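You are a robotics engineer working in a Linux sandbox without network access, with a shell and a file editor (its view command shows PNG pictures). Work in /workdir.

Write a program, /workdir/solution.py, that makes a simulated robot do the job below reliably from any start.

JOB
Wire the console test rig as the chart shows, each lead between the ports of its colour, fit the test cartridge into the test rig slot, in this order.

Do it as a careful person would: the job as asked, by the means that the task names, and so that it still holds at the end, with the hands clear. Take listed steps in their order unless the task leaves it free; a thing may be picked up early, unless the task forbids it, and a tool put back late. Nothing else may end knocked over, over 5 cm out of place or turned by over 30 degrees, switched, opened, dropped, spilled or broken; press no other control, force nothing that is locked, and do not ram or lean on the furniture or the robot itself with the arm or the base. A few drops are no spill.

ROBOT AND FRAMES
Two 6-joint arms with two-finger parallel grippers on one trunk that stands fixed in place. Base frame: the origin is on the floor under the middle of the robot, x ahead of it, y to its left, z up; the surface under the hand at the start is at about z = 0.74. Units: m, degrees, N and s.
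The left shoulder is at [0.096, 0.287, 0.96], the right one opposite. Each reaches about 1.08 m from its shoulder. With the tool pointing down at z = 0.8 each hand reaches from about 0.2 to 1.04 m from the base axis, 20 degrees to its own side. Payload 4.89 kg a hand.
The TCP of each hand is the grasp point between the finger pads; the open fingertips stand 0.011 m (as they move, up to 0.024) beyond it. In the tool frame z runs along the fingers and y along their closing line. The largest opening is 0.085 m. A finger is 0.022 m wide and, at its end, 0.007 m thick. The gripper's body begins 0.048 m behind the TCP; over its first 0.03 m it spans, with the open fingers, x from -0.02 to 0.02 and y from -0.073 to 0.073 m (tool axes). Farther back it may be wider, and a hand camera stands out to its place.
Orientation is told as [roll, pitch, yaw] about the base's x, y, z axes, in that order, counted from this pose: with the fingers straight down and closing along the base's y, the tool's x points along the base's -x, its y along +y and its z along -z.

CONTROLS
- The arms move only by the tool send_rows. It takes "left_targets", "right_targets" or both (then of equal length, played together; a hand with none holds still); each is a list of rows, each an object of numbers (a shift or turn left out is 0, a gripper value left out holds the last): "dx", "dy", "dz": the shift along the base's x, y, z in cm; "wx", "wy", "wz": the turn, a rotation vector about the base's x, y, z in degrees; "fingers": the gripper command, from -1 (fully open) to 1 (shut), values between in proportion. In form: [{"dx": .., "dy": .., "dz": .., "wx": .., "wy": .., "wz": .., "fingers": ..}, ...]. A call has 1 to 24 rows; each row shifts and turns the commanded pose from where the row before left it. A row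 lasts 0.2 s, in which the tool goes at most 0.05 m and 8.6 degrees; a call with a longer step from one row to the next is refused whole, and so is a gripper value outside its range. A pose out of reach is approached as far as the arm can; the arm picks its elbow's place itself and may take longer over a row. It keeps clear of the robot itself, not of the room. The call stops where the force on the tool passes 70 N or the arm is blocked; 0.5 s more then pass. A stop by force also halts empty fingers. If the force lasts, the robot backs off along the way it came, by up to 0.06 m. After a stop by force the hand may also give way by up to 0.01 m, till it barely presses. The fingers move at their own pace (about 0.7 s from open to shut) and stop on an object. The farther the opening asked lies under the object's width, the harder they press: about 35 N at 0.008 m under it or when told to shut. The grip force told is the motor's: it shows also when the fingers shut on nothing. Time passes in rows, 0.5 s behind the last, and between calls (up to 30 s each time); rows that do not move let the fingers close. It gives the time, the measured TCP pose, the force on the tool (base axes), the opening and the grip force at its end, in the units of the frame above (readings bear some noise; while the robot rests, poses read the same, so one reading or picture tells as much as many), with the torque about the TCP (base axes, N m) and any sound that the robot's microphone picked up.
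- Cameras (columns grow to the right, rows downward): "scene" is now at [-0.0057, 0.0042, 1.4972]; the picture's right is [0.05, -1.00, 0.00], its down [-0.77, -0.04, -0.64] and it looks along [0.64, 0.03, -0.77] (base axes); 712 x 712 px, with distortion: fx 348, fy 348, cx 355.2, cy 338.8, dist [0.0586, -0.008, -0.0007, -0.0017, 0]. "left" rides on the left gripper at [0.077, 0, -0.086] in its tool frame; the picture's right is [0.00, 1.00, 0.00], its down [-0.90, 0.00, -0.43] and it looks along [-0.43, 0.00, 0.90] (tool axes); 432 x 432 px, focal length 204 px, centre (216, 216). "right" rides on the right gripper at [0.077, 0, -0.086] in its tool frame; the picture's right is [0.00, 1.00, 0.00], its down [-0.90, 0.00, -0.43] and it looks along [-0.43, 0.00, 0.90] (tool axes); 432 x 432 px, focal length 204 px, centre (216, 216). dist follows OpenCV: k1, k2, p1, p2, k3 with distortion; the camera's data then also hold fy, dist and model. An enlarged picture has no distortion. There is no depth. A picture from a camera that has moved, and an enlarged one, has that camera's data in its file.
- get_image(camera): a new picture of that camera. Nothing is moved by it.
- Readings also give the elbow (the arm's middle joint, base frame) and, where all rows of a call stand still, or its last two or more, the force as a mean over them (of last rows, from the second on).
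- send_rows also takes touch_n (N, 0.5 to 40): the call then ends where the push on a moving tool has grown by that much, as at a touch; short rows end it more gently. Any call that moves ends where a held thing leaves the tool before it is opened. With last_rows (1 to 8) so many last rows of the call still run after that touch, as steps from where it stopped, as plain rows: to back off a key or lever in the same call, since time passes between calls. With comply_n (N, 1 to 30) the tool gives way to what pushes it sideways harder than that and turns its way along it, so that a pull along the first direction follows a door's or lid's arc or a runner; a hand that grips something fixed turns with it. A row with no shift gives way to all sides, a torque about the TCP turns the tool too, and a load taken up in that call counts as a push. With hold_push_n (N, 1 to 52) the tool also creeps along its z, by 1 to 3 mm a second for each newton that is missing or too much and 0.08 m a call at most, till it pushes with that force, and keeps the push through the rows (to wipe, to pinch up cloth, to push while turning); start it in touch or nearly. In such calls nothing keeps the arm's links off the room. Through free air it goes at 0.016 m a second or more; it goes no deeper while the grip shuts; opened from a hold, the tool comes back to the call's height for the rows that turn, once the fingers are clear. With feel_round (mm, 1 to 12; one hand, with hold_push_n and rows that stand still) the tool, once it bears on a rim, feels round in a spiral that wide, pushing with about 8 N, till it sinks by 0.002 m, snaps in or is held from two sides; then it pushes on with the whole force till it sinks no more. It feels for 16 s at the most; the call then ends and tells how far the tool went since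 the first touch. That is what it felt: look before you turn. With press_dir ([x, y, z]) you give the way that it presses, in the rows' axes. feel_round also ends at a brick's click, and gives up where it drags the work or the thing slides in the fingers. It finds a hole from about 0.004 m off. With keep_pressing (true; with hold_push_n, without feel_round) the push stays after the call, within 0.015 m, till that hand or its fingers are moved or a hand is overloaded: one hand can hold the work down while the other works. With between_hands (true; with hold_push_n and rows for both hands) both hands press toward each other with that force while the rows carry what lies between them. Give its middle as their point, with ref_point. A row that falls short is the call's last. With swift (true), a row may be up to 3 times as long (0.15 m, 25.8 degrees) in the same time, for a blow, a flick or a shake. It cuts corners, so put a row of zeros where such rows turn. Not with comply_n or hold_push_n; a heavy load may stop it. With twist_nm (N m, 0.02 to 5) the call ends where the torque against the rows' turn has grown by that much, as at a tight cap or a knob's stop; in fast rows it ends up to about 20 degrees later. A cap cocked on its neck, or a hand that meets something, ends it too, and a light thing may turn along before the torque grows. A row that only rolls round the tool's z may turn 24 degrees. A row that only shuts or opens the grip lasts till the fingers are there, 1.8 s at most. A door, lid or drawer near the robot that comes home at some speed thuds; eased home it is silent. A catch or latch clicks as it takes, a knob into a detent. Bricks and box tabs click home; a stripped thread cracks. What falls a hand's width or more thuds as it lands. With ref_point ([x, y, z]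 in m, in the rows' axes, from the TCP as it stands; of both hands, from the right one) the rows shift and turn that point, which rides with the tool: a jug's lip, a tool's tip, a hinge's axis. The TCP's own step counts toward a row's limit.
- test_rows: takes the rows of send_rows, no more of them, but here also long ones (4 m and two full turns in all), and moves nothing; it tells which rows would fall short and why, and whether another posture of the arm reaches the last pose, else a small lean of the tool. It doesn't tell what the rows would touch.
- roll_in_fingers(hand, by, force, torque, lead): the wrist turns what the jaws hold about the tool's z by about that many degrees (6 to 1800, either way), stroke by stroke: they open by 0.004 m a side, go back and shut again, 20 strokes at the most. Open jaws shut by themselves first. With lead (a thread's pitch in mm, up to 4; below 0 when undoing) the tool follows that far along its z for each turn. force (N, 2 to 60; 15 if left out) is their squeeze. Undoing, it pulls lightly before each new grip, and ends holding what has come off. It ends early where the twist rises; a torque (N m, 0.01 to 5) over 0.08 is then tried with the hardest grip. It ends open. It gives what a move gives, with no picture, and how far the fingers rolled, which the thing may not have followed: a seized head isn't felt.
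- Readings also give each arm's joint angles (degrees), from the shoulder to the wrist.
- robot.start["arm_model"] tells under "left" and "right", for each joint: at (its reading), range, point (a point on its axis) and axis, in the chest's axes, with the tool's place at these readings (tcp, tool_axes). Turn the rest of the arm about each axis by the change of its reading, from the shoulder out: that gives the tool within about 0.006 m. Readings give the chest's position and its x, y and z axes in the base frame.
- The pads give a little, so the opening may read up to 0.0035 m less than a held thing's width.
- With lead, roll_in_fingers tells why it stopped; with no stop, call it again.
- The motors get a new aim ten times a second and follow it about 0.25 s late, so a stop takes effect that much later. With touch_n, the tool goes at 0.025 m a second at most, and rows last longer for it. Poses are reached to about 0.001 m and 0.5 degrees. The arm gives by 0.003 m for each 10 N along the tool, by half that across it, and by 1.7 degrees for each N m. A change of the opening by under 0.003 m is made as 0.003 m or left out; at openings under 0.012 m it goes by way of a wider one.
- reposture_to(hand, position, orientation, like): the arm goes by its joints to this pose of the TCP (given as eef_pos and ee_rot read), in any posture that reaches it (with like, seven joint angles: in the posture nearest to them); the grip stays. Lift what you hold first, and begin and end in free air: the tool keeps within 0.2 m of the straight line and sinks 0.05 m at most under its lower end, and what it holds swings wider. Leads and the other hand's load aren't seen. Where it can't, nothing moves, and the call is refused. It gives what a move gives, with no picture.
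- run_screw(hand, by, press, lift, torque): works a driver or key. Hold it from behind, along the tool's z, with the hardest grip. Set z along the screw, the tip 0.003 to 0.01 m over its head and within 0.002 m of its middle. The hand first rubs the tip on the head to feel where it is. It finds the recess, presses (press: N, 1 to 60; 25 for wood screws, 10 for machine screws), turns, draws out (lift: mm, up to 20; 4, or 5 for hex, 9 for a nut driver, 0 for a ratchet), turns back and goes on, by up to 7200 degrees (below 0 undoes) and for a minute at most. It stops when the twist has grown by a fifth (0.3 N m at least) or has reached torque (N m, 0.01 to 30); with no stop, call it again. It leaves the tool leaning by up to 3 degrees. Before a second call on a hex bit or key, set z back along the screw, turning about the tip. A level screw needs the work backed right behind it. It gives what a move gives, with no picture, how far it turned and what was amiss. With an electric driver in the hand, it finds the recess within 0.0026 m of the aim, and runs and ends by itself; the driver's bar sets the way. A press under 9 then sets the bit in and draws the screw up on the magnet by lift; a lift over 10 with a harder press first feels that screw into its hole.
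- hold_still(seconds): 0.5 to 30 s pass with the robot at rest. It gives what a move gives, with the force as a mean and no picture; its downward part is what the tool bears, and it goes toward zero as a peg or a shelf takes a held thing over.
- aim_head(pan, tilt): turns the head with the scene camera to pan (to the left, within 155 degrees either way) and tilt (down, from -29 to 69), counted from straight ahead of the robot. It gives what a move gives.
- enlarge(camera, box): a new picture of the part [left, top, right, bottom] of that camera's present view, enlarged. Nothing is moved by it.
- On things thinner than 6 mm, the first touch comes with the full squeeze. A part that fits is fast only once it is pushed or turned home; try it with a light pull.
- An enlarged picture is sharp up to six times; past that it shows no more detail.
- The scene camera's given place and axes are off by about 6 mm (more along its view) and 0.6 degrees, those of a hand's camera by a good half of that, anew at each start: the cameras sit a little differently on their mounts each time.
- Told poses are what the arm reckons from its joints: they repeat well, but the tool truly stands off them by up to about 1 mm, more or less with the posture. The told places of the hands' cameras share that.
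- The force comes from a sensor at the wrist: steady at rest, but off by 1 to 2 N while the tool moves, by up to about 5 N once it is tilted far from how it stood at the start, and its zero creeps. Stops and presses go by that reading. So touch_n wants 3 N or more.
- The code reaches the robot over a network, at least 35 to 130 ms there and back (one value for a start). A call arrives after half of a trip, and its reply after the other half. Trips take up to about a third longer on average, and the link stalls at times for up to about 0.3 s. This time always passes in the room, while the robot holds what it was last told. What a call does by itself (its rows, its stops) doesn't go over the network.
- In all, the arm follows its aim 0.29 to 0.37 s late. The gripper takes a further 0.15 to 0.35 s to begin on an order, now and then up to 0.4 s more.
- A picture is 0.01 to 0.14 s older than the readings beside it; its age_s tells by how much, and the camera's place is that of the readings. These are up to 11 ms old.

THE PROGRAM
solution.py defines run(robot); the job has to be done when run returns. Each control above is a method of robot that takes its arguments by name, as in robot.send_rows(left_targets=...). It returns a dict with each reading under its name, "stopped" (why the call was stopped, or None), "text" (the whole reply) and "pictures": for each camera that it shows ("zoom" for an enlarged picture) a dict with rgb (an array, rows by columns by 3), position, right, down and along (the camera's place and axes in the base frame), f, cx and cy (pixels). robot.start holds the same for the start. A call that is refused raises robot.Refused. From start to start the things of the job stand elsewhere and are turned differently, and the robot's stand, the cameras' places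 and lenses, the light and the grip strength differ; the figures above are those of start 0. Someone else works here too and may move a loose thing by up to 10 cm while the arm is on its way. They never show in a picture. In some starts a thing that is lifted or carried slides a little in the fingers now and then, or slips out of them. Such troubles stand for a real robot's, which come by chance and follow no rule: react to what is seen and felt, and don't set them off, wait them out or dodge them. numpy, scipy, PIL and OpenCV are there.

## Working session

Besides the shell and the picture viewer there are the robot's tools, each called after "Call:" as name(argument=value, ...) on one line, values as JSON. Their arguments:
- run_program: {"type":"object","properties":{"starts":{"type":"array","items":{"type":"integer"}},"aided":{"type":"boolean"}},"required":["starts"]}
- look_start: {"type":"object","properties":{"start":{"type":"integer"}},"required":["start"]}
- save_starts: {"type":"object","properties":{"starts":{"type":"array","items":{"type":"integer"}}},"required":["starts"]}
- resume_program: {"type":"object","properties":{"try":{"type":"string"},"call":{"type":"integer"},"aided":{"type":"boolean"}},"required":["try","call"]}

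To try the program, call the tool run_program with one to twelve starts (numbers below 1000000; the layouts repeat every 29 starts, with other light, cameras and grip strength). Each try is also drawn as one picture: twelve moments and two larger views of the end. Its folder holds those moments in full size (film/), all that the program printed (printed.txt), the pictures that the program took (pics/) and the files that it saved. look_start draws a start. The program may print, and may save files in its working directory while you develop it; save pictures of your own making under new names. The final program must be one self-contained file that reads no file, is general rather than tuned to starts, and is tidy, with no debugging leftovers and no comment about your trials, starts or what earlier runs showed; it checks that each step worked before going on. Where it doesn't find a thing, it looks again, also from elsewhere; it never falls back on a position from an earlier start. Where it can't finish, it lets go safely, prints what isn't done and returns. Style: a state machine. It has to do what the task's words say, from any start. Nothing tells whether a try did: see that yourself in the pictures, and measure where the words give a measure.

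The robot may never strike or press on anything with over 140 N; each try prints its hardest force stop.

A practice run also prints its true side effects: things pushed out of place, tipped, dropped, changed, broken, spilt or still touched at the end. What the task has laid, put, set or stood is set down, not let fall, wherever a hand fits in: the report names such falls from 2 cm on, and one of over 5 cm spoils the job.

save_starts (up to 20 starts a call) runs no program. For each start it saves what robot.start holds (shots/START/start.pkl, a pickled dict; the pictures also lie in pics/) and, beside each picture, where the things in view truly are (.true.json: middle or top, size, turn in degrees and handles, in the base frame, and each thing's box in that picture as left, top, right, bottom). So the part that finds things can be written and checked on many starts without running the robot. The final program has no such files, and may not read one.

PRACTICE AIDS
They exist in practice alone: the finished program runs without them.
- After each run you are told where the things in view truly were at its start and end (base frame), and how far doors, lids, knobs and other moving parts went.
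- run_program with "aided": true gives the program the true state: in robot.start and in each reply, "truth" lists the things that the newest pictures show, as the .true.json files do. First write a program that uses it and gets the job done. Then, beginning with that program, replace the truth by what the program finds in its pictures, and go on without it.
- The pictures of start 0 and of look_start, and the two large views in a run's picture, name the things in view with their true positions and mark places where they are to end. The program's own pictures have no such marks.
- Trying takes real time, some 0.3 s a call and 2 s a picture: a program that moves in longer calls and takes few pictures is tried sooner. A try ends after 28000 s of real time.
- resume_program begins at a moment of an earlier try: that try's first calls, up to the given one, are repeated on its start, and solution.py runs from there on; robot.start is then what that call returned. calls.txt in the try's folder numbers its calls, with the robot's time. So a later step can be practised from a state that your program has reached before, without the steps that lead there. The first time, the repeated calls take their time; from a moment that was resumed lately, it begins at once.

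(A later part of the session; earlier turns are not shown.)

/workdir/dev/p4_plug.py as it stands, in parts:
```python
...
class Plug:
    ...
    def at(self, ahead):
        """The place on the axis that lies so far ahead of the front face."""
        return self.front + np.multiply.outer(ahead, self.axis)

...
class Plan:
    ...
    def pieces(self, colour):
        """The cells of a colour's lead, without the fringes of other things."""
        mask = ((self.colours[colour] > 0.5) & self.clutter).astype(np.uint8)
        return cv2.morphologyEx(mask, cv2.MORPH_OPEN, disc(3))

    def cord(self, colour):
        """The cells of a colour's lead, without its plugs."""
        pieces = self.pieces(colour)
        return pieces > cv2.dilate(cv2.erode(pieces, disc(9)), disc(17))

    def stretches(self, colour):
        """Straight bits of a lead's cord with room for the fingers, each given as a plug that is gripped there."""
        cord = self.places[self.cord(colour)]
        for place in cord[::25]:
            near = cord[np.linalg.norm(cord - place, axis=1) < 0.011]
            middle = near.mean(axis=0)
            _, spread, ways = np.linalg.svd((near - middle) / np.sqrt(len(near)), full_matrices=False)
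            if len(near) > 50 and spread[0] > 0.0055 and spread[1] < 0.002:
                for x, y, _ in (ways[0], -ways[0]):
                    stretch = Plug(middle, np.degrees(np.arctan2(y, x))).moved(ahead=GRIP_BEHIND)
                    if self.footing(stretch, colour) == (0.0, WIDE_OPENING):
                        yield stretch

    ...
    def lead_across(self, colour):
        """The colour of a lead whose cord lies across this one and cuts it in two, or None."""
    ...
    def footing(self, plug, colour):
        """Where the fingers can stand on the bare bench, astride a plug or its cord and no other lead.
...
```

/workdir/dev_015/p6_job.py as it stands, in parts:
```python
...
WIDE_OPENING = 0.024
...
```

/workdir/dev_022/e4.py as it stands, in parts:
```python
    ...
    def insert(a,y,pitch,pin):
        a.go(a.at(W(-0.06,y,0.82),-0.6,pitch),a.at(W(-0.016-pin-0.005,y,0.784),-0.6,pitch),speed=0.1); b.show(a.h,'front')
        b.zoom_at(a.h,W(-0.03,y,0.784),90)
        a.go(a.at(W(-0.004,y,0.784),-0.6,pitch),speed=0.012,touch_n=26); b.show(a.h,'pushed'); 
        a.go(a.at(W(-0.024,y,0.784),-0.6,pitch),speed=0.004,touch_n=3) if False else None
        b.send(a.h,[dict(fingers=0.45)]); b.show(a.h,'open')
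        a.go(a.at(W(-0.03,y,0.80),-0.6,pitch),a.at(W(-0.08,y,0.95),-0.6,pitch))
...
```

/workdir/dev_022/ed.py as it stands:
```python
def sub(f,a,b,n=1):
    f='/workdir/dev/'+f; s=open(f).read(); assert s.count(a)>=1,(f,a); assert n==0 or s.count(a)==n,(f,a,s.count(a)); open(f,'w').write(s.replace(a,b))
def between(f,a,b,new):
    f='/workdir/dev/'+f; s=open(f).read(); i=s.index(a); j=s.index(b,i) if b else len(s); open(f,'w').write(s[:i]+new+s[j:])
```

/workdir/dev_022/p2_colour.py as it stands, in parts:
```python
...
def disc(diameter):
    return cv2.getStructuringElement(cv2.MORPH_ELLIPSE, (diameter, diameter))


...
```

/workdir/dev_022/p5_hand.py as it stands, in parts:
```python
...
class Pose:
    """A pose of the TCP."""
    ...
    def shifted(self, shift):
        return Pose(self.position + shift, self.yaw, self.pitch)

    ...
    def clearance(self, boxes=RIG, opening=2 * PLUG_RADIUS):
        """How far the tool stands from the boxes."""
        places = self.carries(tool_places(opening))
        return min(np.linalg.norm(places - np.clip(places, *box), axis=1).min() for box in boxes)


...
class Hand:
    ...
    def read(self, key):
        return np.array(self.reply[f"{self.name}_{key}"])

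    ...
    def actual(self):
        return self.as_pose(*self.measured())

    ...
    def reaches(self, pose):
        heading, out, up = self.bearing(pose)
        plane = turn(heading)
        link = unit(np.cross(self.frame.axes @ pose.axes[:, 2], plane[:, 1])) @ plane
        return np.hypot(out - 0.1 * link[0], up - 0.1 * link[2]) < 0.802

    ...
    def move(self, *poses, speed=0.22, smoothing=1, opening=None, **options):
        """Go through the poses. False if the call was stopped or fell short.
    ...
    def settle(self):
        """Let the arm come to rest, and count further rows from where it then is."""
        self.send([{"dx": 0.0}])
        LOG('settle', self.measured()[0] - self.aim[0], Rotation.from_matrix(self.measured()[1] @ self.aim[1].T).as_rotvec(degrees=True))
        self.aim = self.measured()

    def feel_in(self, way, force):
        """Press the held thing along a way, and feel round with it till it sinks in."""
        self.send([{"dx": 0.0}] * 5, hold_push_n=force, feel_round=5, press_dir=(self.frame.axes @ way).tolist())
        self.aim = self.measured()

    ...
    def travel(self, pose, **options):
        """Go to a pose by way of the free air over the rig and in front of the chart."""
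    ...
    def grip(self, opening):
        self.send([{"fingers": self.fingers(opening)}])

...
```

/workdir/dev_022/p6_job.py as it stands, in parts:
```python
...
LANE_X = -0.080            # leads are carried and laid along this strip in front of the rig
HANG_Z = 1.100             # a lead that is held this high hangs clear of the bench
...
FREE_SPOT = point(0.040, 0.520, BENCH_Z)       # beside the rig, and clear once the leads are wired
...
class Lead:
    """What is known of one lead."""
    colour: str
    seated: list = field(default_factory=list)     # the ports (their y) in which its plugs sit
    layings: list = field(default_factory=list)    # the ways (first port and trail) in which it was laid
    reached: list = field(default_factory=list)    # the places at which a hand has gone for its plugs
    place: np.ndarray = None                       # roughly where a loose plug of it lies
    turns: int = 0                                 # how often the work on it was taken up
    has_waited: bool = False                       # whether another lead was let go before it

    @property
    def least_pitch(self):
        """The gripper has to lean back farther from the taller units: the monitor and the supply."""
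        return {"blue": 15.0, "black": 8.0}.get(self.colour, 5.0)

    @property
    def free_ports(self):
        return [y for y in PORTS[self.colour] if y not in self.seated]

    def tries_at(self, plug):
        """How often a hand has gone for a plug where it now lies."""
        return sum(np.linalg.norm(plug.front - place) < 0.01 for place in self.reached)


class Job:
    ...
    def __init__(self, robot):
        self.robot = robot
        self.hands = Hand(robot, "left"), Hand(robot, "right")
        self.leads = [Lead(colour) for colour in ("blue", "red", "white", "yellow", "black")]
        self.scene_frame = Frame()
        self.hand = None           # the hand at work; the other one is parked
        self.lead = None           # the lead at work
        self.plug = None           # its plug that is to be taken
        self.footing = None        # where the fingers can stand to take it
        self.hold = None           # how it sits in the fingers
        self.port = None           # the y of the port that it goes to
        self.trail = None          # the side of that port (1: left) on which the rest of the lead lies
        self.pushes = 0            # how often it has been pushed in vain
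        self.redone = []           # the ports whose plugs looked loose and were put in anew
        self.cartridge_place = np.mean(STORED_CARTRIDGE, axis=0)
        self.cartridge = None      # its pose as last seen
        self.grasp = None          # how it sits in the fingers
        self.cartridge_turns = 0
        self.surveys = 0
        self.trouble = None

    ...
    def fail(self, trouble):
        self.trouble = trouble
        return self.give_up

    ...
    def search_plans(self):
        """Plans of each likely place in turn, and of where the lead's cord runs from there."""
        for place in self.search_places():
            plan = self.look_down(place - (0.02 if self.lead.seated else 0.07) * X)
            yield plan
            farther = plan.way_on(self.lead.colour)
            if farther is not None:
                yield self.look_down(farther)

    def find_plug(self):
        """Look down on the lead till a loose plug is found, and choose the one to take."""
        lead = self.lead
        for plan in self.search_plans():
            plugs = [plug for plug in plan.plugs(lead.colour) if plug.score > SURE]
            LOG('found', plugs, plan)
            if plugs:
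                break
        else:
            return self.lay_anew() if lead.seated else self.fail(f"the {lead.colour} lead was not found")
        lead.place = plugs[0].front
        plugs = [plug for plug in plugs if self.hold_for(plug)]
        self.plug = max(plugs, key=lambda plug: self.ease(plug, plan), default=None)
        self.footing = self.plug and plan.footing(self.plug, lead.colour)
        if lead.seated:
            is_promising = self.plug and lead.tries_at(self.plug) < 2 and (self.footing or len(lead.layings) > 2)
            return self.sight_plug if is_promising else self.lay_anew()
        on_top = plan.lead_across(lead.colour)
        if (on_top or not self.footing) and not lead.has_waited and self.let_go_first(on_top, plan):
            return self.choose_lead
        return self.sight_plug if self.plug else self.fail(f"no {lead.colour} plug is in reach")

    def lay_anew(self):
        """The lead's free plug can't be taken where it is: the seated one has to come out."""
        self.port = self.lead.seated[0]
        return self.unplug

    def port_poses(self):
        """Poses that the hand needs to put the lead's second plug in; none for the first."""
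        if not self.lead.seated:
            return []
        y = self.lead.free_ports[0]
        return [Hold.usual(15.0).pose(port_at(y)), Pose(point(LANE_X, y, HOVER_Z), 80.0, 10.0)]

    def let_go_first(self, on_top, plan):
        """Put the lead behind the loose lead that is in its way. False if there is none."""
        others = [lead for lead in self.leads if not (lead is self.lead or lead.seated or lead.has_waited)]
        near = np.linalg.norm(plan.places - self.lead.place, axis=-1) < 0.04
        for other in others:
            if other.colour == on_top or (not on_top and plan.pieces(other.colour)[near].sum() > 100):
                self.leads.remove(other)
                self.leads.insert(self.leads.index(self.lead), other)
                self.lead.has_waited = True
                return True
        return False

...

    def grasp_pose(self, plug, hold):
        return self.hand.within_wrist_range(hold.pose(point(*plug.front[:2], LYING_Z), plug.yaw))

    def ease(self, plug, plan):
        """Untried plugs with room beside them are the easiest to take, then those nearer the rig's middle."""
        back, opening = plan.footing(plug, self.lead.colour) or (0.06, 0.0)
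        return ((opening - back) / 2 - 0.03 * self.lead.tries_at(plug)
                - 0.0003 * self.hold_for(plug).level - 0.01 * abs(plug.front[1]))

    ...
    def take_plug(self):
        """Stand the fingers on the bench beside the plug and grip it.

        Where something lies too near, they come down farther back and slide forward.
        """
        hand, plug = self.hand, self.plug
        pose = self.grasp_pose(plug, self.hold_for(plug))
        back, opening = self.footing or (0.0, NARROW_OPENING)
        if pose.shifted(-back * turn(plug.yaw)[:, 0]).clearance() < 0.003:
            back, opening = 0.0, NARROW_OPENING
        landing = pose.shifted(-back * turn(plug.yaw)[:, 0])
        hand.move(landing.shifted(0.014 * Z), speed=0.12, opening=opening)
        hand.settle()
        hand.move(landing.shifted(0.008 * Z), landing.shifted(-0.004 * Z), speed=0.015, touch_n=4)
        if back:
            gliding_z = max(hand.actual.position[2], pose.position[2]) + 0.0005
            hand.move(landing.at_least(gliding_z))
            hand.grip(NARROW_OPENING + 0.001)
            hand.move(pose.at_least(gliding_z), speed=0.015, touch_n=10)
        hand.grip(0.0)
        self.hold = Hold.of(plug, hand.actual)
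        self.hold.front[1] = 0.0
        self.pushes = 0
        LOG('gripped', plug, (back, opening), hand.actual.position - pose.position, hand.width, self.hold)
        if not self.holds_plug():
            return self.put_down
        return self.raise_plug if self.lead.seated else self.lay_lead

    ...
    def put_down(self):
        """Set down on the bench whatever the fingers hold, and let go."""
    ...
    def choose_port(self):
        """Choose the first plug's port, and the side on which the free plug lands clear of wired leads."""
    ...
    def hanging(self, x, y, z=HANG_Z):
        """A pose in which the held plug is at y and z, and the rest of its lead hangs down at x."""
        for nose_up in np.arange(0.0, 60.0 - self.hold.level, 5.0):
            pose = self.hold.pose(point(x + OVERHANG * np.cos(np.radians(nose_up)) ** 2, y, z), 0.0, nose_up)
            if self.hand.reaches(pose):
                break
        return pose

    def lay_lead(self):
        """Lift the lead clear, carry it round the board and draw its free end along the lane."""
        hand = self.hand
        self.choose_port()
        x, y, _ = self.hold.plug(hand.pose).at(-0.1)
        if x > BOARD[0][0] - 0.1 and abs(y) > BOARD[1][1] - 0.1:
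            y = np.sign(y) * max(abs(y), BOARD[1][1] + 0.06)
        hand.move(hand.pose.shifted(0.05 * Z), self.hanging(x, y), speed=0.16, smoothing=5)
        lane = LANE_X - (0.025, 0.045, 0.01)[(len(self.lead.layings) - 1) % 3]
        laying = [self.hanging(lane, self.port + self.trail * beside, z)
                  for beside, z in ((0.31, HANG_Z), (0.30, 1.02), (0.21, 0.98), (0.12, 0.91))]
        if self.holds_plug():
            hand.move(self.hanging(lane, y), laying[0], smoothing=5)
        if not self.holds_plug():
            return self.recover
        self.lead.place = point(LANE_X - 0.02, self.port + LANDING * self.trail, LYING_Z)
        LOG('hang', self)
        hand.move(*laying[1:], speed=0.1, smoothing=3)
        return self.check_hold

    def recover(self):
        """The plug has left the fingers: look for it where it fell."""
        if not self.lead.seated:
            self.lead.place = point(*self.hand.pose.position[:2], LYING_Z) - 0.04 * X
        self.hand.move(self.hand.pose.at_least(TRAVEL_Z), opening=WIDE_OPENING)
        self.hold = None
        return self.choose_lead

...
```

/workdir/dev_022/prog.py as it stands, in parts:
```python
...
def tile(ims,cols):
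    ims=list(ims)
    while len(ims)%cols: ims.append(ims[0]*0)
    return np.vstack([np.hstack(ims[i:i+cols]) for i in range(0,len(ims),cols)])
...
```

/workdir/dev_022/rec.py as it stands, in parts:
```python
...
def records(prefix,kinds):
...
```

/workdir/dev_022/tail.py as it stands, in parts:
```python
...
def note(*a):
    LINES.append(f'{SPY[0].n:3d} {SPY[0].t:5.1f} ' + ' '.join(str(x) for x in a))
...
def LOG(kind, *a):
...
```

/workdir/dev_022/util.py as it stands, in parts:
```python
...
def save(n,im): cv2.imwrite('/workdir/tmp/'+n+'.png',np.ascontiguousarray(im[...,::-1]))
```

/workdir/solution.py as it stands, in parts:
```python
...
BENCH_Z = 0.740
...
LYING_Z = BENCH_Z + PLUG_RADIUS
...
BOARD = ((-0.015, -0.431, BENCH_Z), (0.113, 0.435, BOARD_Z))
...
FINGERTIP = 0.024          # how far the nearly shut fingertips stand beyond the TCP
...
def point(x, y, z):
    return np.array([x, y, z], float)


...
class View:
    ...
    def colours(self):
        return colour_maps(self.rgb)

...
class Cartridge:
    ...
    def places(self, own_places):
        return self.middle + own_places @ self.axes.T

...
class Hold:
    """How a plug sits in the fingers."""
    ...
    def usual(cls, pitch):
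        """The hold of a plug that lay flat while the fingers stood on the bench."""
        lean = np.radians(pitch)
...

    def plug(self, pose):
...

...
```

View /workdir/tmp/a.png

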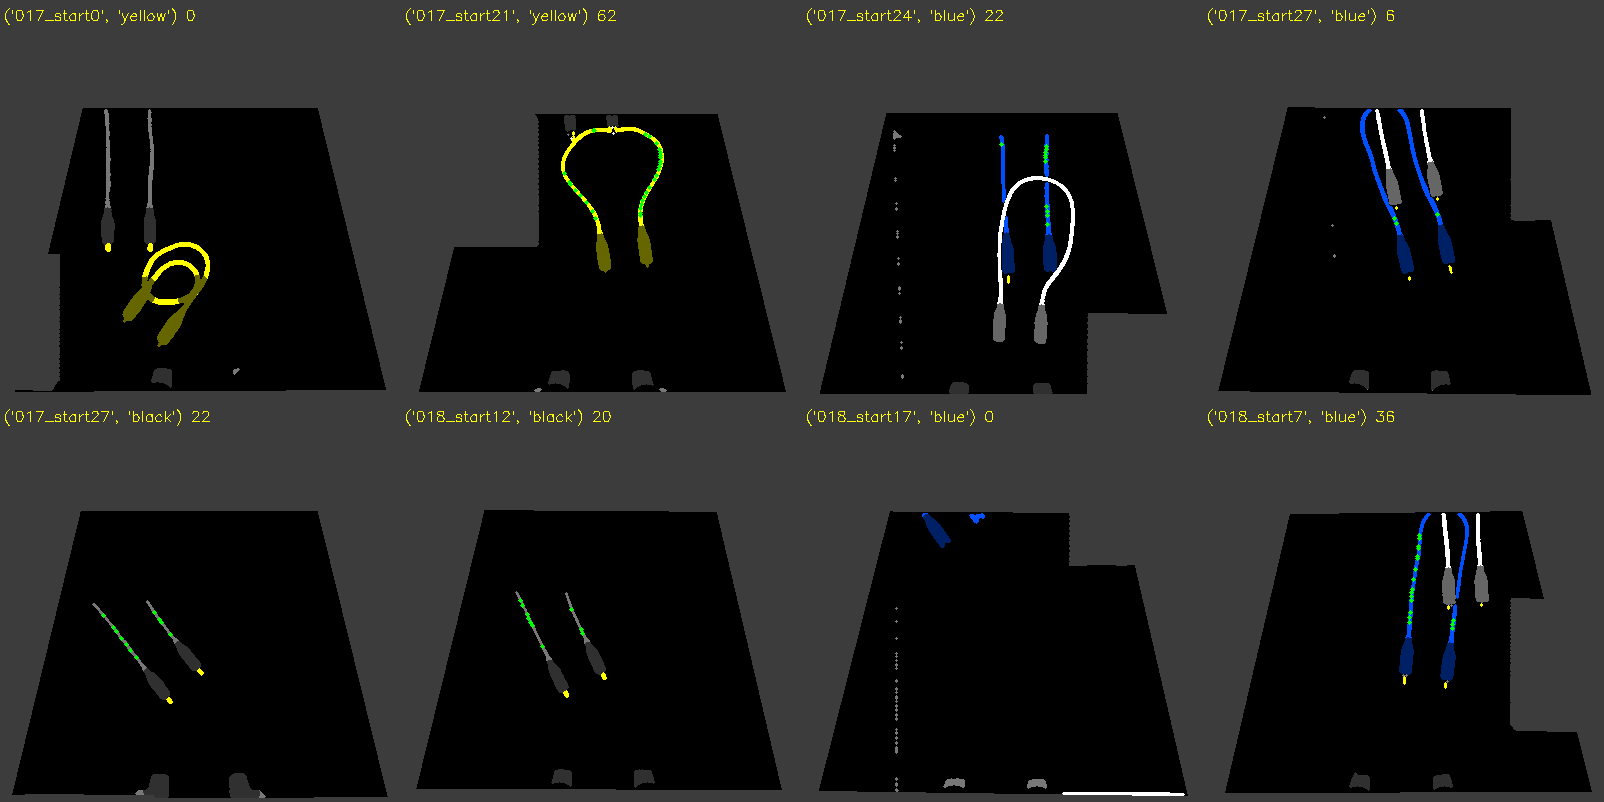

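```bash
cd /workdir/dev && python3 - <<'E'
from ed import *
sub('p4_plug.py','''        cord = self.places[self.cord(colour)]
''','''        cord = self.places[self.cord(colour) & (cv2.blur(self.colours["bench"], (41, 41)) > 0.65)]
''')
sub('p5_hand.py','''    def feel_in(self, way, force):''','''    def touch_down(self, pose, opening):
        """Lower the open fingers gently till they stand on the bench, which they should at the pose."""
        self.move(pose.shifted(0.014 * Z), speed=0.12, opening=opening)
        self.settle()
        self.move(pose.shifted(0.008 * Z), pose.shifted(-0.004 * Z), speed=0.015, touch_n=4)

    def feel_in(self, way, force):''')
sub('p6_job.py','''        hand.move(landing.shifted(0.014 * Z), speed=0.12, opening=opening)
        hand.settle()
        hand.move(landing.shifted(0.008 * Z), landing.shifted(-0.004 * Z), speed=0.015, touch_n=4)
''','''        hand.touch_down(landing, opening)
''')
sub('p6_job.py','''    has_waited: bool = False                       # whether another lead was let go before it
''','''    hindrance: float = 0.0                         # how much other leads were seen to be in its way
    cord_grips: int = 0                            # how often it was to be taken by its cord
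''')
sub('p6_job.py','''        self.trail = None          #''','''        self.trail = 1             #''')
sub('p6_job.py','(0.02 if self.lead.seated else 0.07)','(0.02 if self.lead.seated else 0.085)')
between('p6_job.py','''        else:
            return self.lay_anew() if lead.seated else self.fail(f"the {lead.colour} lead was not found")''','    def port_poses','''        else:
            return self.lay_anew()
        lead.place = plugs[0].front
        plugs = [plug for plug in plugs if self.hold_for(plug)]
        self.plug = max(plugs, key=lambda plug: self.ease(plug, plan), default=None)
        self.footing = self.plug and plan.footing(self.plug, lead.colour)
        if not lead.seated and self.let_go_first(plan):
            return self.choose_lead
        is_last_resort = len(lead.layings) > 2 if lead.seated else lead.cord_grips > 0
        is_promising = self.plug and lead.tries_at(self.plug) < 2 and (self.footing or is_last_resort)
        return self.sight_plug if is_promising else self.lay_anew()

    def lay_anew(self):
        """No plug can be taken where it lies: move the lead by its seated plug, or else by its cord."""
        if not self.lead.seated:
            return self.take_cord
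        self.port = self.lead.seated[0]
        return self.unplug

''')
between('p6_job.py','    def let_go_first','    def grasp_pose','''    def let_go_first(self, plan):
        """Put the lead behind a less hindered loose lead that is in its way. False if there is none."""
        lead, on_top = self.lead, plan.lead_across(self.lead.colour)
        hindrance = bool(on_top) + (10 * self.footing[0] if self.footing else 2)
        lead.hindrance = max(lead.hindrance, hindrance)
        near = np.linalg.norm(plan.places - lead.place, axis=-1) < 0.04
        for other in self.leads:
            in_the_way = other.colour == on_top or (not self.footing and plan.pieces(other.colour)[near].sum() > 100)
            if in_the_way and not other.seated and other.hindrance < hindrance:
                self.leads.remove(other)
                self.leads.insert(self.leads.index(lead), other)
                return True
        return False

    def hold_for(self, plug, least_pitch=None):
        """The most upright hold with which the hand can take a plug, or None."""
        if least_pitch is None:
            least_pitch = self.lead.least_pitch + max(plug.pitch, 0.0)
        for pitch in np.arange(least_pitch, 41.0, 5.0):
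            pose = self.grasp_pose(plug, Hold.usual(pitch))
            if all(self.hand.reaches(pose.shifted(z * Z)) for z in (0.0, 0.05)) and pose.clearance() > 0.003:
                return Hold.usual(pitch)
        return None

''')
between('p6_job.py','    def lay_lead(self):','        lane = LANE_X','''    def lift_lead(self):
        """Lift the held lead clear of the bench, and of the board if it lies beside that. Gives its y."""
        hand = self.hand
        x, y, _ = self.hold.plug(hand.pose).at(-0.1)
        if x > BOARD[0][0] - 0.1 and abs(y) > BOARD[1][1] - 0.1:
            y = np.sign(y) * max(abs(y), BOARD[1][1] + 0.06)
        hand.move(hand.pose.shifted(0.05 * Z), self.hanging(x, y), speed=0.16, smoothing=5)
        return y

    def lay_lead(self):
        """Lift the lead clear, carry it round the board and draw its free end along the lane."""
        hand = self.hand
        self.choose_port()
        y = self.lift_lead()
''')
sub('p6_job.py','''    def recover(self):''','''    def take_cord(self):
        """Look for a free stretch of the loose lead's cord, and grip that."""
        lead = self.lead
        lead.cord_grips += 1
        if lead.cord_grips > 3:
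            return self.fail(f"no {lead.colour} plug could be found and taken")
        for plan in self.search_plans():
            holds = [(stretch, self.hold_for(stretch, 0.0)) for stretch in plan.stretches(lead.colour)]
            holds = [(stretch, hold) for stretch, hold in holds if hold]
            LOG('stretches', len(holds))
            if holds:
                break
        else:
            return self.choose_lead
        stretch, self.hold = min(holds, key=lambda pair: pair[1].level)
        hand, pose = self.hand, self.grasp_pose(stretch, self.hold)
        hand.travel(pose.shifted(0.05 * Z))
        hand.touch_down(pose, WIDE_OPENING)
        hand.grip(0.0)
        LOG('cord', pose, hand.width, hand.actual.position - pose.position)
        return self.spread_lead if hand.width > 0.001 else self.put_down

    def spread_lead(self):
        """Lift the lead by its cord and lay it out beside the rig, drawing it toward the robot."""
        hand, beside = self.hand, FREE_SPOT[1] * self.hand.side
        y = self.lift_lead()
        LOG('cord', hand.width)
        yaw = 90.0 * hand.side
        hand.move(self.hanging(LANE_X, y), Pose(point(LANE_X, beside, HANG_Z), yaw),
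                  Pose(point(0.04, beside, HANG_Z), yaw), smoothing=5)
        hand.move(Pose(point(0.04, beside, 0.95), yaw), Pose(point(-0.04, beside, 0.85), yaw),
                  Pose(point(-0.11, beside, BENCH_Z + FINGERTIP + 0.012), yaw), speed=0.08, smoothing=3, touch_n=6)
        LOG('cord', hand.width)
        self.put_down()
        self.lead.place = point(0.04, beside, LYING_Z)
        return self.choose_lead

    def recover(self):''')
E
grep -n "has_waited" p*.py; cd .. && dev/build.sh && python3 -c "import ast;ast.parse(open('solution.py').read())"; cat dev/build.sh; cat dev/x5.py | head -40
```

```text
1778 solution.py
#!/bin/bash
# build.sh [final | extra tail files]
cd /workdir
if [ "$1" = final ]; then
python3 - <<'P'
import glob,re
parts=[re.sub(r'(?m)^ *LOG\(.*\n','',open(f).read()).strip('\n') for f in sorted(glob.glob('dev/p[0-9]*_*.py'))]
open('solution.py','w').write(re.sub(r'\n{4,}','\n\n\n','\n\n\n'.join(parts))+'\n')
P
else cat dev/p[0-9]*_*.py dev/tail.py "$@" > solution.py; fi
python3 -m py_compile solution.py && wc -l solution.py

class Trial(Job):
    drops = 0
    def push_cartridge(s):
        if s.drops >= 2: return super().push_cartridge()
        h = s.hand
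        rng = np.random.default_rng(s.drops + int(abs(s.robot.start['left_eef_pos'][0] * 1e4 + s.robot.start['right_eef_pos'][1] * 1e5)))
        s.drops += 1
        over = h.within_wrist_range(s.grasp.standing(SLOT + 0.02 * Z, s.grasp.slot_yaw))
        lifted = h.pose.shifted(0.02 * Z).at_least(over.position[2])
        path = h.path([lifted, Pose(lifted.position, over.yaw), over], 0.1, 1)
        k = rng.integers(4, len(path) - 3)
        h.move(*path[:k], speed=0.11)
        h.move(*path[k:k + 4], speed=0.11, opening=0.016)
        note('DROP', f'{k}/{len(path)}', h.pose)
        return s.release_cartridge(s.find_cartridge)
```

```bash
cd /workdir/dev && python3 - <<'E'
from ed import *
sub('p6_job.py','''yaw), speed=0.08, smoothing=3, touch_n=6)''','''yaw), speed=0.1, smoothing=3)''')
E
cat > x6.py <<'E'

class Trial(Job):
    """Forces the cord route once for each lead; where blue and white overlap, takes white first by its plug."""
    def __init__(s, robot):
        super().__init__(robot)
        s.forced = set(); s.mess = None
    def let_go_first(s, plan):
        if s.mess is None:
            near = (cv2.dilate(plan.pieces('blue'), disc(5)) & plan.pieces('white')).sum()
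            s.mess = near > 60
            note('MESS', near)
            if s.mess:
                s.leads.insert(0, s.leads.pop(2)); s.leads[0].cord_grips = 1
                s.forced |= {'white', 'blue'}
                return True
        if s.mess and s.lead.colour == 'white': return False
        return super().let_go_first(plan)
    def sight_plug(s):
        if not s.lead.seated and s.lead.colour not in s.forced:
            s.forced.add(s.lead.colour); return s.take_cord
        return super().sight_plug()
    def check_wiring(s):
        return s.finish
E
cd .. && dev/build.sh dev/x6.py
```

```text
1801 solution.py
```

Call:
run_program(starts=[303,1,9,23,27,3], aided=true)

```text
start 303: the program ran to its end; ended at 551 s after 311 calls; force stops 0; side effects: none; picture: runs/023_start303/film.png
truly, at the start (base frame, m): patch lead middle [0.533, 0.497, 0.743]; power plug middle [0.629, 0.501, 0.746], turned -100.0 degrees; power plug middle [0.622, 0.46, 0.746], turned -100.0 degrees; patch lead middle [0.538, 0.556, 0.743]; phono plug middle [0.631, 0.577, 0.746], turned -90.0 degrees; phono plug middle [0.631, 0.535, 0.746], turned -90.0 degrees; patch lead middle [0.799, 0.466, 0.743]; phono plug middle [0.88, 0.514, 0.746], turned -69.0 degrees; phono plug middle [0.895, 0.475, 0.746], turned -69.0 degrees; patch lead middle [0.566, -0.545, 0.743]; phono plug middle [0.655, -0.509, 0.746], turned -81.0 degrees; phono plug middle [0.661, -0.551, 0.746], turned -81.0 degrees; patch lead middle [0.642, -0.539, 0.744]; monitor plug middle [0.739, -0.514, 0.746], turned -99.0 degrees; monitor plug middle [0.733, -0.556, 0.746], turned -99.0 degrees; test cartridge middle [0.688, 0.391, 0.785], turned 2.0 degrees
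truly, at the end (base frame, m): patch lead middle [0.56, 0.25, 0.767]; power plug middle [0.652, 0.203, 0.784], turned -89.0 degrees; power plug middle [0.648, 0.295, 0.783], turned 92.0 degrees; patch lead middle [0.593, -0.035, 0.77]; phono plug middle [0.663, -0.119, 0.784], turned -90.0 degrees; phono plug middle [0.657, 0.053, 0.784], turned -86.0 degrees; patch lead middle [0.585, 0.057, 0.773]; phono plug middle [0.654, 0.143, 0.784], turned -88.0 degrees; phono plug middle [0.66, -0.03, 0.784], turned 91.0 degrees; patch lead middle [0.601, 0.019, 0.765]; phono plug middle [0.662, -0.075, 0.784], turned -88.0 degrees; phono plug middle [0.655, 0.098, 0.784], turned -89.0 degrees; patch lead middle [0.583, -0.244, 0.763]; monitor plug middle [0.668, -0.174, 0.784], turned -88.0 degrees; monitor plug middle [0.672, -0.287, 0.784], turned -88.0 degrees; test cartridge middle [0.688, 0.391, 0.785], turned 2.0 degrees
Done: the rig is wired and the cartridge is fitted.
{'survey': 1, 'find_plug': 14, 'sight_plug': 13, 'take_plug': 10, 'push_plug': 12}

start 1: the program ran to its end; ended at 660 s after 348 calls; force stops 0; side effects: none; picture: runs/023_start1/film.png
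truly, at the start (base frame, m): patch lead middle [0.447, 0.495, 0.743]; power plug middle [0.543, 0.497, 0.746], turned -101.0 degrees; power plug middle [0.535, 0.456, 0.746], turned -101.0 degrees; patch lead middle [0.506, 0.551, 0.743]; phono plug middle [0.598, 0.572, 0.746], turned -90.0 degrees; phono plug middle [0.598, 0.53, 0.746], turned -90.0 degrees; patch lead middle [0.759, 0.477, 0.743]; phono plug middle [0.821, 0.549, 0.746], turned -54.0 degrees; phono plug middle [0.846, 0.516, 0.746], turned -54.0 degrees; patch lead middle [0.557, -0.486, 0.743]; phono plug middle [0.651, -0.506, 0.746], turned -114.0 degrees; phono plug middle [0.634, -0.544, 0.746], turned -114.0 degrees; patch lead middle [0.436, -0.583, 0.743]; monitor plug middle [0.53, -0.557, 0.746], turned -86.0 degrees; monitor plug middle [0.533, -0.599, 0.746], turned -86.0 degrees; test cartridge middle [0.627, 0.387, 0.785], turned -2.0 degrees
truly, at the end (base frame, m): patch lead middle [0.491, 0.25, 0.765]; power plug middle [0.578, 0.201, 0.784], turned 88.0 degrees; power plug middle [0.581, 0.293, 0.784], turned 88.0 degrees; patch lead middle [0.506, -0.033, 0.772]; phono plug middle [0.569, -0.121, 0.784], turned -94.0 degrees; phono plug middle [0.574, 0.05, 0.784], turned -90.0 degrees; patch lead middle [0.499, 0.061, 0.771]; phono plug middle [0.576, 0.141, 0.784], turned -90.0 degrees; phono plug middle [0.571, -0.032, 0.784], turned 88.0 degrees; patch lead middle [0.509, 0.013, 0.777]; phono plug middle [0.57, -0.077, 0.784], turned -92.0 degrees; phono plug middle [0.575, 0.096, 0.784], turned 89.0 degrees; patch lead middle [0.479, -0.232, 0.763]; monitor plug middle [0.57, -0.176, 0.784], turned -91.0 degrees; monitor plug middle [0.567, -0.289, 0.784], turned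 -92.0 degrees; test cartridge middle [0.627, 0.387, 0.785], turned -2.0 degrees
Done: the rig is wired and the cartridge is fitted.
{'survey': 1, 'find_plug': 17, 'sight_plug': 15, 'take_plug': 10, 'push_plug': 11}

start 9: the program ran to its end; ended at 622 s after 322 calls; force stops 0; side effects: none; picture: runs/023_start9/film.png
truly, at the start (base frame, m): patch lead middle [0.518, 0.452, 0.745]; power plug middle [0.608, 0.483, 0.746], turned -86.0 degrees; power plug middle [0.611, 0.441, 0.746], turned -86.0 degrees; patch lead middle [0.444, 0.469, 0.743]; phono plug middle [0.539, 0.475, 0.746], turned -99.0 degrees; phono plug middle [0.533, 0.434, 0.746], turned -99.0 degrees; patch lead middle [0.791, 0.382, 0.743]; phono plug middle [0.873, 0.411, 0.746], turned -69.0 degrees; phono plug middle [0.888, 0.372, 0.746], turned -69.0 degrees; patch lead middle [0.527, -0.549, 0.743]; phono plug middle [0.622, -0.538, 0.746], turned -96.0 degrees; phono plug middle [0.617, -0.58, 0.746], turned -97.0 degrees; patch lead middle [0.587, -0.578, 0.744]; monitor plug middle [0.685, -0.586, 0.746], turned -108.0 degrees; monitor plug middle [0.672, -0.626, 0.746], turned -107.0 degrees; test cartridge middle [0.663, 0.334, 0.785], turned -6.0 degrees
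truly, at the end (base frame, m): patch lead middle [0.519, 0.207, 0.764]; power plug middle [0.61, 0.244, 0.783], turned -96.0 degrees; power plug middle [0.601, 0.153, 0.783], turned -96.0 degrees; patch lead middle [0.496, -0.073, 0.77]; phono plug middle [0.585, 0.003, 0.783], turned -95.0 degrees; phono plug middle [0.567, -0.168, 0.784], turned 83.0 degrees; patch lead middle [0.518, 0.017, 0.775]; phono plug middle [0.576, -0.078, 0.784], turned -97.0 degrees; phono plug middle [0.594, 0.092, 0.784], turned -94.0 degrees; patch lead middle [0.503, -0.028, 0.779]; phono plug middle [0.589, 0.048, 0.783], turned -93.0 degrees; phono plug middle [0.571, -0.124, 0.784], turned 84.0 degrees; patch lead middle [0.468, -0.27, 0.766]; monitor plug middle [0.563, -0.222, 0.784], turned -96.0 degrees; monitor plug middle [0.551, -0.335, 0.784], turned 85.0 degrees; test cartridge middle [0.664, 0.334, 0.785], turned -6.0 degrees
Done: the rig is wired and the cartridge is fitted.
{'survey': 1, 'find_plug': 16, 'sight_plug': 15, 'take_plug': 10, 'push_plug': 10}

start 23: the program ran to its end; ended at 618 s after 329 calls; force stops 0; side effects: none; picture: runs/023_start23/film.png
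truly, at the start (base frame, m): patch lead middle [0.629, 0.539, 0.743]; power plug middle [0.724, 0.552, 0.746], turned -95.0 degrees; power plug middle [0.72, 0.51, 0.746], turned -95.0 degrees; patch lead middle [0.644, 0.597, 0.743]; phono plug middle [0.735, 0.625, 0.746], turned -86.0 degrees; phono plug middle [0.738, 0.583, 0.746], turned -86.0 degrees; patch lead middle [0.987, 0.521, 0.743]; phono plug middle [1.079, 0.497, 0.746], turned -117.0 degrees; phono plug middle [1.059, 0.459, 0.746], turned -117.0 degrees; patch lead middle [0.582, -0.49, 0.743]; phono plug middle [0.657, -0.431, 0.746], turned -64.0 degrees; phono plug middle [0.675, -0.468, 0.746], turned -64.0 degrees; patch lead middle [0.664, -0.543, 0.743]; monitor plug middle [0.759, -0.519, 0.746], turned -88.0 degrees; monitor plug middle [0.76, -0.561, 0.746], turned -88.0 degrees; test cartridge middle [0.783, 0.414, 0.785], turned 3.0 degrees
truly, at the end (base frame, m): patch lead middle [0.658, 0.266, 0.766]; power plug middle [0.748, 0.225, 0.784], turned 93.0 degrees; power plug middle [0.744, 0.317, 0.783], turned 93.0 degrees; patch lead middle [0.68, -0.016, 0.766]; phono plug middle [0.755, 0.075, 0.783], turned -86.0 degrees; phono plug middle [0.764, -0.097, 0.784], turned -88.0 degrees; patch lead middle [0.675, 0.07, 0.781]; phono plug middle [0.759, -0.008, 0.784], turned 92.0 degrees; phono plug middle [0.751, 0.165, 0.784], turned 94.0 degrees; patch lead middle [0.682, 0.042, 0.776]; phono plug middle [0.761, -0.052, 0.784], turned -89.0 degrees; phono plug middle [0.753, 0.12, 0.783], turned 97.0 degrees; patch lead middle [0.682, -0.202, 0.78]; monitor plug middle [0.774, -0.264, 0.784], turned -88.0 degrees; monitor plug middle [0.769, -0.152, 0.784], turned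 93.0 degrees; test cartridge middle [0.783, 0.414, 0.785], turned 3.0 degrees
Done: the rig is wired and the cartridge is fitted.
{'survey': 1, 'find_plug': 15, 'sight_plug': 15, 'take_plug': 10, 'push_plug': 11}

start 27: the program ran to its end; ended at 655 s after 361 calls; force stops 0; side effects: none; picture: runs/023_start27/film.png
truly, at the start (base frame, m): patch lead middle [0.401, 0.317, 0.742]; power plug middle [0.466, 0.387, 0.746], turned -56.0 degrees; power plug middle [0.489, 0.352, 0.746], turned -56.0 degrees; patch lead middle [0.506, 0.451, 0.743]; phono plug middle [0.598, 0.472, 0.746], turned -90.0 degrees; phono plug middle [0.598, 0.43, 0.746], turned -90.0 degrees; patch lead middle [0.733, 0.333, 0.743]; phono plug middle [0.8, 0.31, 0.746], turned -89.0 degrees; phono plug middle [0.801, 0.268, 0.746], turned -89.0 degrees; patch lead middle [0.534, -0.645, 0.743]; phono plug middle [0.624, -0.612, 0.746], turned -83.0 degrees; phono plug middle [0.629, -0.654, 0.746], turned -83.0 degrees; patch lead middle [0.603, -0.648, 0.744]; monitor plug middle [0.693, -0.605, 0.746], turned -82.0 degrees; monitor plug middle [0.699, -0.646, 0.746], turned -82.0 degrees; test cartridge middle [0.644, 0.293, 0.785], turned -4.0 degrees
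truly, at the end (base frame, m): patch lead middle [0.503, 0.161, 0.762]; power plug middle [0.594, 0.202, 0.783], turned -95.0 degrees; power plug middle [0.588, 0.11, 0.783], turned -94.0 degrees; patch lead middle [0.492, -0.122, 0.766]; phono plug middle [0.577, -0.04, 0.784], turned -94.0 degrees; phono plug middle [0.564, -0.212, 0.784], turned -95.0 degrees; patch lead middle [0.499, -0.042, 0.775]; phono plug middle [0.571, -0.122, 0.784], turned 85.0 degrees; phono plug middle [0.583, 0.05, 0.784], turned 86.0 degrees; patch lead middle [0.5, -0.07, 0.775]; phono plug middle [0.567, -0.167, 0.783], turned -96.0 degrees; phono plug middle [0.58, 0.005, 0.783], turned 86.0 degrees; patch lead middle [0.47, -0.314, 0.773]; monitor plug middle [0.563, -0.266, 0.784], turned -94.0 degrees; monitor plug middle [0.555, -0.379, 0.784], turned 86.0 degrees; test cartridge middle [0.644, 0.293, 0.785], turned -4.0 degrees
Done: the rig is wired and the cartridge is fitted.
{'survey': 1, 'find_plug': 17, 'sight_plug': 16, 'take_plug': 10, 'push_plug': 12, 'unplug': 1}

start 3: the program ran to its end; ended at 603 s after 319 calls; force stops 0; side effects: none; picture: runs/023_start3/film.png
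truly, at the start (base frame, m): patch lead middle [0.438, 0.438, 0.743]; power plug middle [0.534, 0.436, 0.746], turned -104.0 degrees; power plug middle [0.524, 0.395, 0.746], turned -104.0 degrees; patch lead middle [0.497, 0.507, 0.743]; phono plug middle [0.59, 0.526, 0.746], turned -92.0 degrees; phono plug middle [0.589, 0.484, 0.746], turned -92.0 degrees; patch lead middle [0.742, 0.358, 0.746]; phono plug middle [0.793, 0.338, 0.746], turned -79.0 degrees; phono plug middle [0.8, 0.297, 0.746], turned -79.0 degrees; patch lead middle [0.485, -0.556, 0.743]; phono plug middle [0.575, -0.524, 0.746], turned -83.0 degrees; phono plug middle [0.58, -0.566, 0.746], turned -83.0 degrees; patch lead middle [0.628, -0.609, 0.743]; monitor plug middle [0.704, -0.548, 0.746], turned -64.0 degrees; monitor plug middle [0.723, -0.586, 0.746], turned -64.0 degrees; test cartridge middle [0.641, 0.339, 0.785], turned 1.0 degrees
truly, at the end (base frame, m): patch lead middle [0.513, 0.195, 0.766]; power plug middle [0.602, 0.151, 0.783], turned 91.0 degrees; power plug middle [0.6, 0.243, 0.784], turned 91.0 degrees; patch lead middle [0.528, -0.087, 0.768]; phono plug middle [0.606, 0.001, 0.784], turned -88.0 degrees; phono plug middle [0.609, -0.171, 0.784], turned -90.0 degrees; patch lead middle [0.527, -0.002, 0.781]; phono plug middle [0.607, -0.081, 0.784], turned 91.0 degrees; phono plug middle [0.604, 0.091, 0.784], turned -88.0 degrees; patch lead middle [0.532, -0.033, 0.774]; phono plug middle [0.608, -0.126, 0.784], turned -90.0 degrees; phono plug middle [0.604, 0.046, 0.783], turned 92.0 degrees; patch lead middle [0.525, -0.278, 0.772]; monitor plug middle [0.616, -0.338, 0.784], turned -89.0 degrees; monitor plug middle [0.613, -0.225, 0.784], turned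 92.0 degrees; test cartridge middle [0.641, 0.339, 0.785], turned 1.0 degrees
Done: the rig is wired and the cartridge is fitted.
{'survey': 1, 'find_plug': 15, 'sight_plug': 15, 'take_plug': 10, 'push_plug': 10}
```

```bash
cd /workdir && for s in 303 1 9 23 27 3; do echo "== $s"; grep -h "MESS\|stretches\| cord \|take_cord\|STOP\|MOVE\|thud\|unplug" runs/023_start$s/log.txt | sed 's/Pose(position=array(//; s/np.float64//g' | cut -c1-130 | awk '{ $1=""; $2=""; printf "%s |", $0 } END {print ""}' | sed 's/| *== /\n/g'; done
cd dev && cat > t25.py <<'E'
from rec import *
ims=[]; R=records(sys.argv[1],['found'])
import itertools
for run,rs in itertools.groupby(R,key=lambda r:r['run']):
    L=[l for l in open(f'/workdir/runs/{run}/log.txt') if ' found ' in l or '== spread_lead' in l]
    rs=list(rs); i=0; mark=False
    for l in L:
        if 'spread' in l: mark=True; continue
        if mark:
            im=cv2.resize(rs[i]['view'].rgb,(280,280)); cv2.putText(im,run[9:]+' '+rs[i]['colour']+' %d'%len(rs[i]['plugs']),(3,270),0,.5,(255,255,0),1); ims.append(im)
        mark=False; i+=1
save('a',tile(ims,7))
E
python3 t25.py 023
```

```text
== 303
  MESS 132 
take_cord red left |  stretches 40 |  cord [-0.1601, 0.5844, 0.764 ]), yaw=(29.656314639455395), pitch=(0.0)) 0.0031 [ 0.0004 -0.0002 -0.0001] |  cord 0.0031 |  cord 0.002 |  STOP stopped in row 5 (left hand): it sank and bears again, or is held from two sides; the commanded pose is now the mea 
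take_cord yellow left |  stretches 82 |  cord [0.0857, 0.4583, 0.764 ]), yaw=(-94.30112834199402), pitch=(0.0)) 0.0031 [ 0.0006 -0.0003 -0. ] |  cord 0.0027 |  cord 0.0027 |  STOP stopped in row 5 (left hand): it sank and bears again, or is held from two sides; the commanded pose is now the mea 
take_cord black left |  stretches 60 |  cord [-0.1684, 0.4933, 0.764 ]), yaw=(-23.30667243931709), pitch=(0.0)) 0.0031 [-0.0002 -0.0003 0.0001] |  cord 0.0031 |  cord 0.0031 |  MOVE left True [-6.3 1.6 -0.7] 1.4 [-0.0146, 0.2066, 0.8027]), yaw=0.0, pitch=(15.917773274216074)) |
== 1
  MESS 0 
take_cord blue right |  stretches 50 |  cord [-0.1475, -0.6045, 0.764 ]), yaw=(7.397053165058587), pitch=(0.0)) 0.0032 [ 0.0003 -0.0005 -0.0002] |  cord 0.0027 |  cord 0.002 |  STOP stopped in row 5 (right hand): it sank and bears again, or is held from two sides; the commanded pose is now the me 
take_cord red left |  stretches 60 |  cord [-0.141 , 0.5725, 0.764 ]), yaw=(28.618040826649654), pitch=(0.0)) 0.0032 [-0.0003 -0.0007 0.0007] |  cord 0.0032 |  cord 0.0027 
take_cord yellow left |  stretches 90 |  cord [0.1088, 0.4678, 0.764 ]), yaw=(-92.92154768309216), pitch=(0.0)) 0.0032 [-0.0003 -0.0008 0.0007] |  cord 0.0032 |  cord 0.0032 
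take_cord white right |  stretches 78 |  cord [-0.0666, -0.4516, 0.764 ]), yaw=(44.430439588750936), pitch=(0.0)) 0.0032 [-0.0002 -0.0001 -0.0006] |  cord 0.0032 |  cord 0.0027 
take_cord black left |  stretches 48 |  cord [-0.1769, 0.4781, 0.764 ]), yaw=(-5.5491977634276), pitch=(0.0)) 0.0032 [-0.0002 -0.0003 0.0008] |  cord 0.0032 |  cord 0.0027 |
== 9
  MESS 9 
take_cord blue right |  stretches 22 |  cord [ 0.0543, -0.5457, 0.764 ]), yaw=(-11.8913509776653), pitch=(0.0)) 0.0029 [-0.0003 0.0002 0.0012] |  cord 0.0029 |  cord 0.0029 
take_cord black left |  stretches 14 |  cord [-0.1541, 0.5246, 0.764 ]), yaw=(16.6846524576642), pitch=(0.0)) 0.0032 [-0.0001 0.0002 0.0007] |  cord 0.0032 |  cord 0.0032 
take_cord red left |  stretches 58 |  cord [-0.0437, 0.4853, 0.764 ]), yaw=(-26.79503490077836), pitch=(0.0)) 0.0032 [ 0.0001 -0.0003 0.0005] |  cord 0.0032 |  cord 0.0025 
take_cord white right |  stretches 72 |  cord [-0.0569, -0.4791, 0.764 ]), yaw=(8.3091687647491), pitch=(0.0)) 0.0032 [-0.0001 -0.0001 -0.0002] |  cord 0.0029 |  cord 0.0008 
take_cord yellow left |  stretches 76 |  cord [0.095 , 0.4674, 0.764 ]), yaw=(60.6513957361247), pitch=(0.0)) 0.0032 [ 0. -0.0002 0.0009] |  cord 0.0029 |  cord 0.0025 |
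== 23
  MESS 0 
take_cord blue right |  stretches 70 |  cord [-0.171 , -0.5782, 0.764 ]), yaw=(-5.190715121464734), pitch=(0.0)) 0.0032 [ 0.0004 -0.0007 -0.0005] |  cord 0.0032 |  cord 0.0032 
take_cord red left |  stretches 38 |  cord [-0.1509, 0.5979, 0.764 ]), yaw=(42.35465823224572), pitch=(0.0)) 0.0032 [0.0003 0.0007 0.0002] |  cord 0.0029 |  cord 0.002 
take_cord white right |  stretches 56 |  cord [-0.2248, -0.528 , 0.764 ]), yaw=(27.4990697352488), pitch=(0.0)) 0.0032 [ 0.0003 0.0001 -0.0001] |  cord 0.0029 |  cord 0.002 
take_cord yellow left |  stretches 68 |  cord [0.183 , 0.5048, 0.764 ]), yaw=(-77.14379504029873), pitch=(0.0)) 0.0032 [0.0006 0.0003 0.0002] |  cord 0.0032 |  cord 0.0032 
take_cord black left |  stretches 66 |  cord [-0.1695, 0.511 , 0.764 ]), yaw=(-29.703084220069734), pitch=(0.0)) 0.0035 [ 0.0003 0.0001 -0. ] |  cord 0.0035 |  cord 0.0032 |  STOP stopped in row 5 (left hand): it sank and bears again, or is held from two sides; the commanded pose is now the mea |
== 27
  MESS 39 
take_cord blue right |  stretches 4 |  cord [ 0.1065, -0.5074, 0.764 ]), yaw=(21.19513280148973), pitch=(0.0)) 0.0029 [-0.0004 -0.0005 -0.0004] |  cord 0.0029 |  cord 0.0029 
unplug blue right |  STOP stopped in row 5 (right hand): it sank and bears again, or is held from two sides; the commanded pose is now the me 
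take_cord red left |  stretches 76 |  cord [-0.1768, 0.5416, 0.764 ]), yaw=(87.48806994569671), pitch=(0.0)) 0.0035 [ 0.0002 -0.0003 0.0002] |  cord 0.0032 |  cord 0.0032 
take_cord white right |  stretches 76 |  cord [-0.0623, -0.5685, 0.764 ]), yaw=(-22.82028940888913), pitch=(0.0)) 0.0032 [ 0.0002 0.0001 -0. ] |  cord 0.0032 |  cord 0.0029 
take_cord yellow left |  stretches 38 |  cord [0.0726, 0.4692, 0.764 ]), yaw=(-82.16678581881447), pitch=(0.0)) 0.0032 [ 0.0001 -0.0005 -0.0001] |  cord 0.0032 |  cord 0.0017 
take_cord black left |  stretches 22 |  cord [-0.199 , 0.4405, 0.764 ]), yaw=(33.94703379301025), pitch=(0.0)) 0.0032 [0.0012 0.0003 0.0002] |  cord 0.0032 |  cord 0.0032 |
== 3
  MESS 0 
take_cord blue right |  stretches 78 |  cord [-0.0635, -0.574 , 0.764 ]), yaw=(-76.97758332848628), pitch=(0.0)) 0.0036 [ 0.0003 -0.0004 0.0011] |  cord 0.0031 |  cord 0.0028 
take_cord red left |  stretches 70 |  cord [-0.1602, 0.5842, 0.764 ]), yaw=(35.77629639549559), pitch=(0.0)) 0.0031 [-0. 0.0002 0.0015] |  cord 0.0031 |  cord 0.0025 
take_cord white right |  stretches 76 |  cord [-0.1966, -0.5239, 0.764 ]), yaw=(-18.630246402064117), pitch=(0.0)) 0.0031 [0.0002 0.0001 0.0011] |  cord 0.0031 |  cord 0.0028 
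take_cord yellow left |  stretches 24 |  cord [0.1092, 0.4558, 0.764 ]), yaw=(-115.43964507714814), pitch=(0.0)) 0.0031 [ 0.0009 -0.0004 0.0013] |  cord 0.0031 |  cord 0.0031 
take_cord black left |  stretches 46 |  cord [-0.1893, 0.4795, 0.764 ]), yaw=(-12.55179566962573), pitch=(0.0)) 0.0031 [ 0.0002 -0.0003 0.0016] |  cord 0.0031 |  cord 0.0028 |
```

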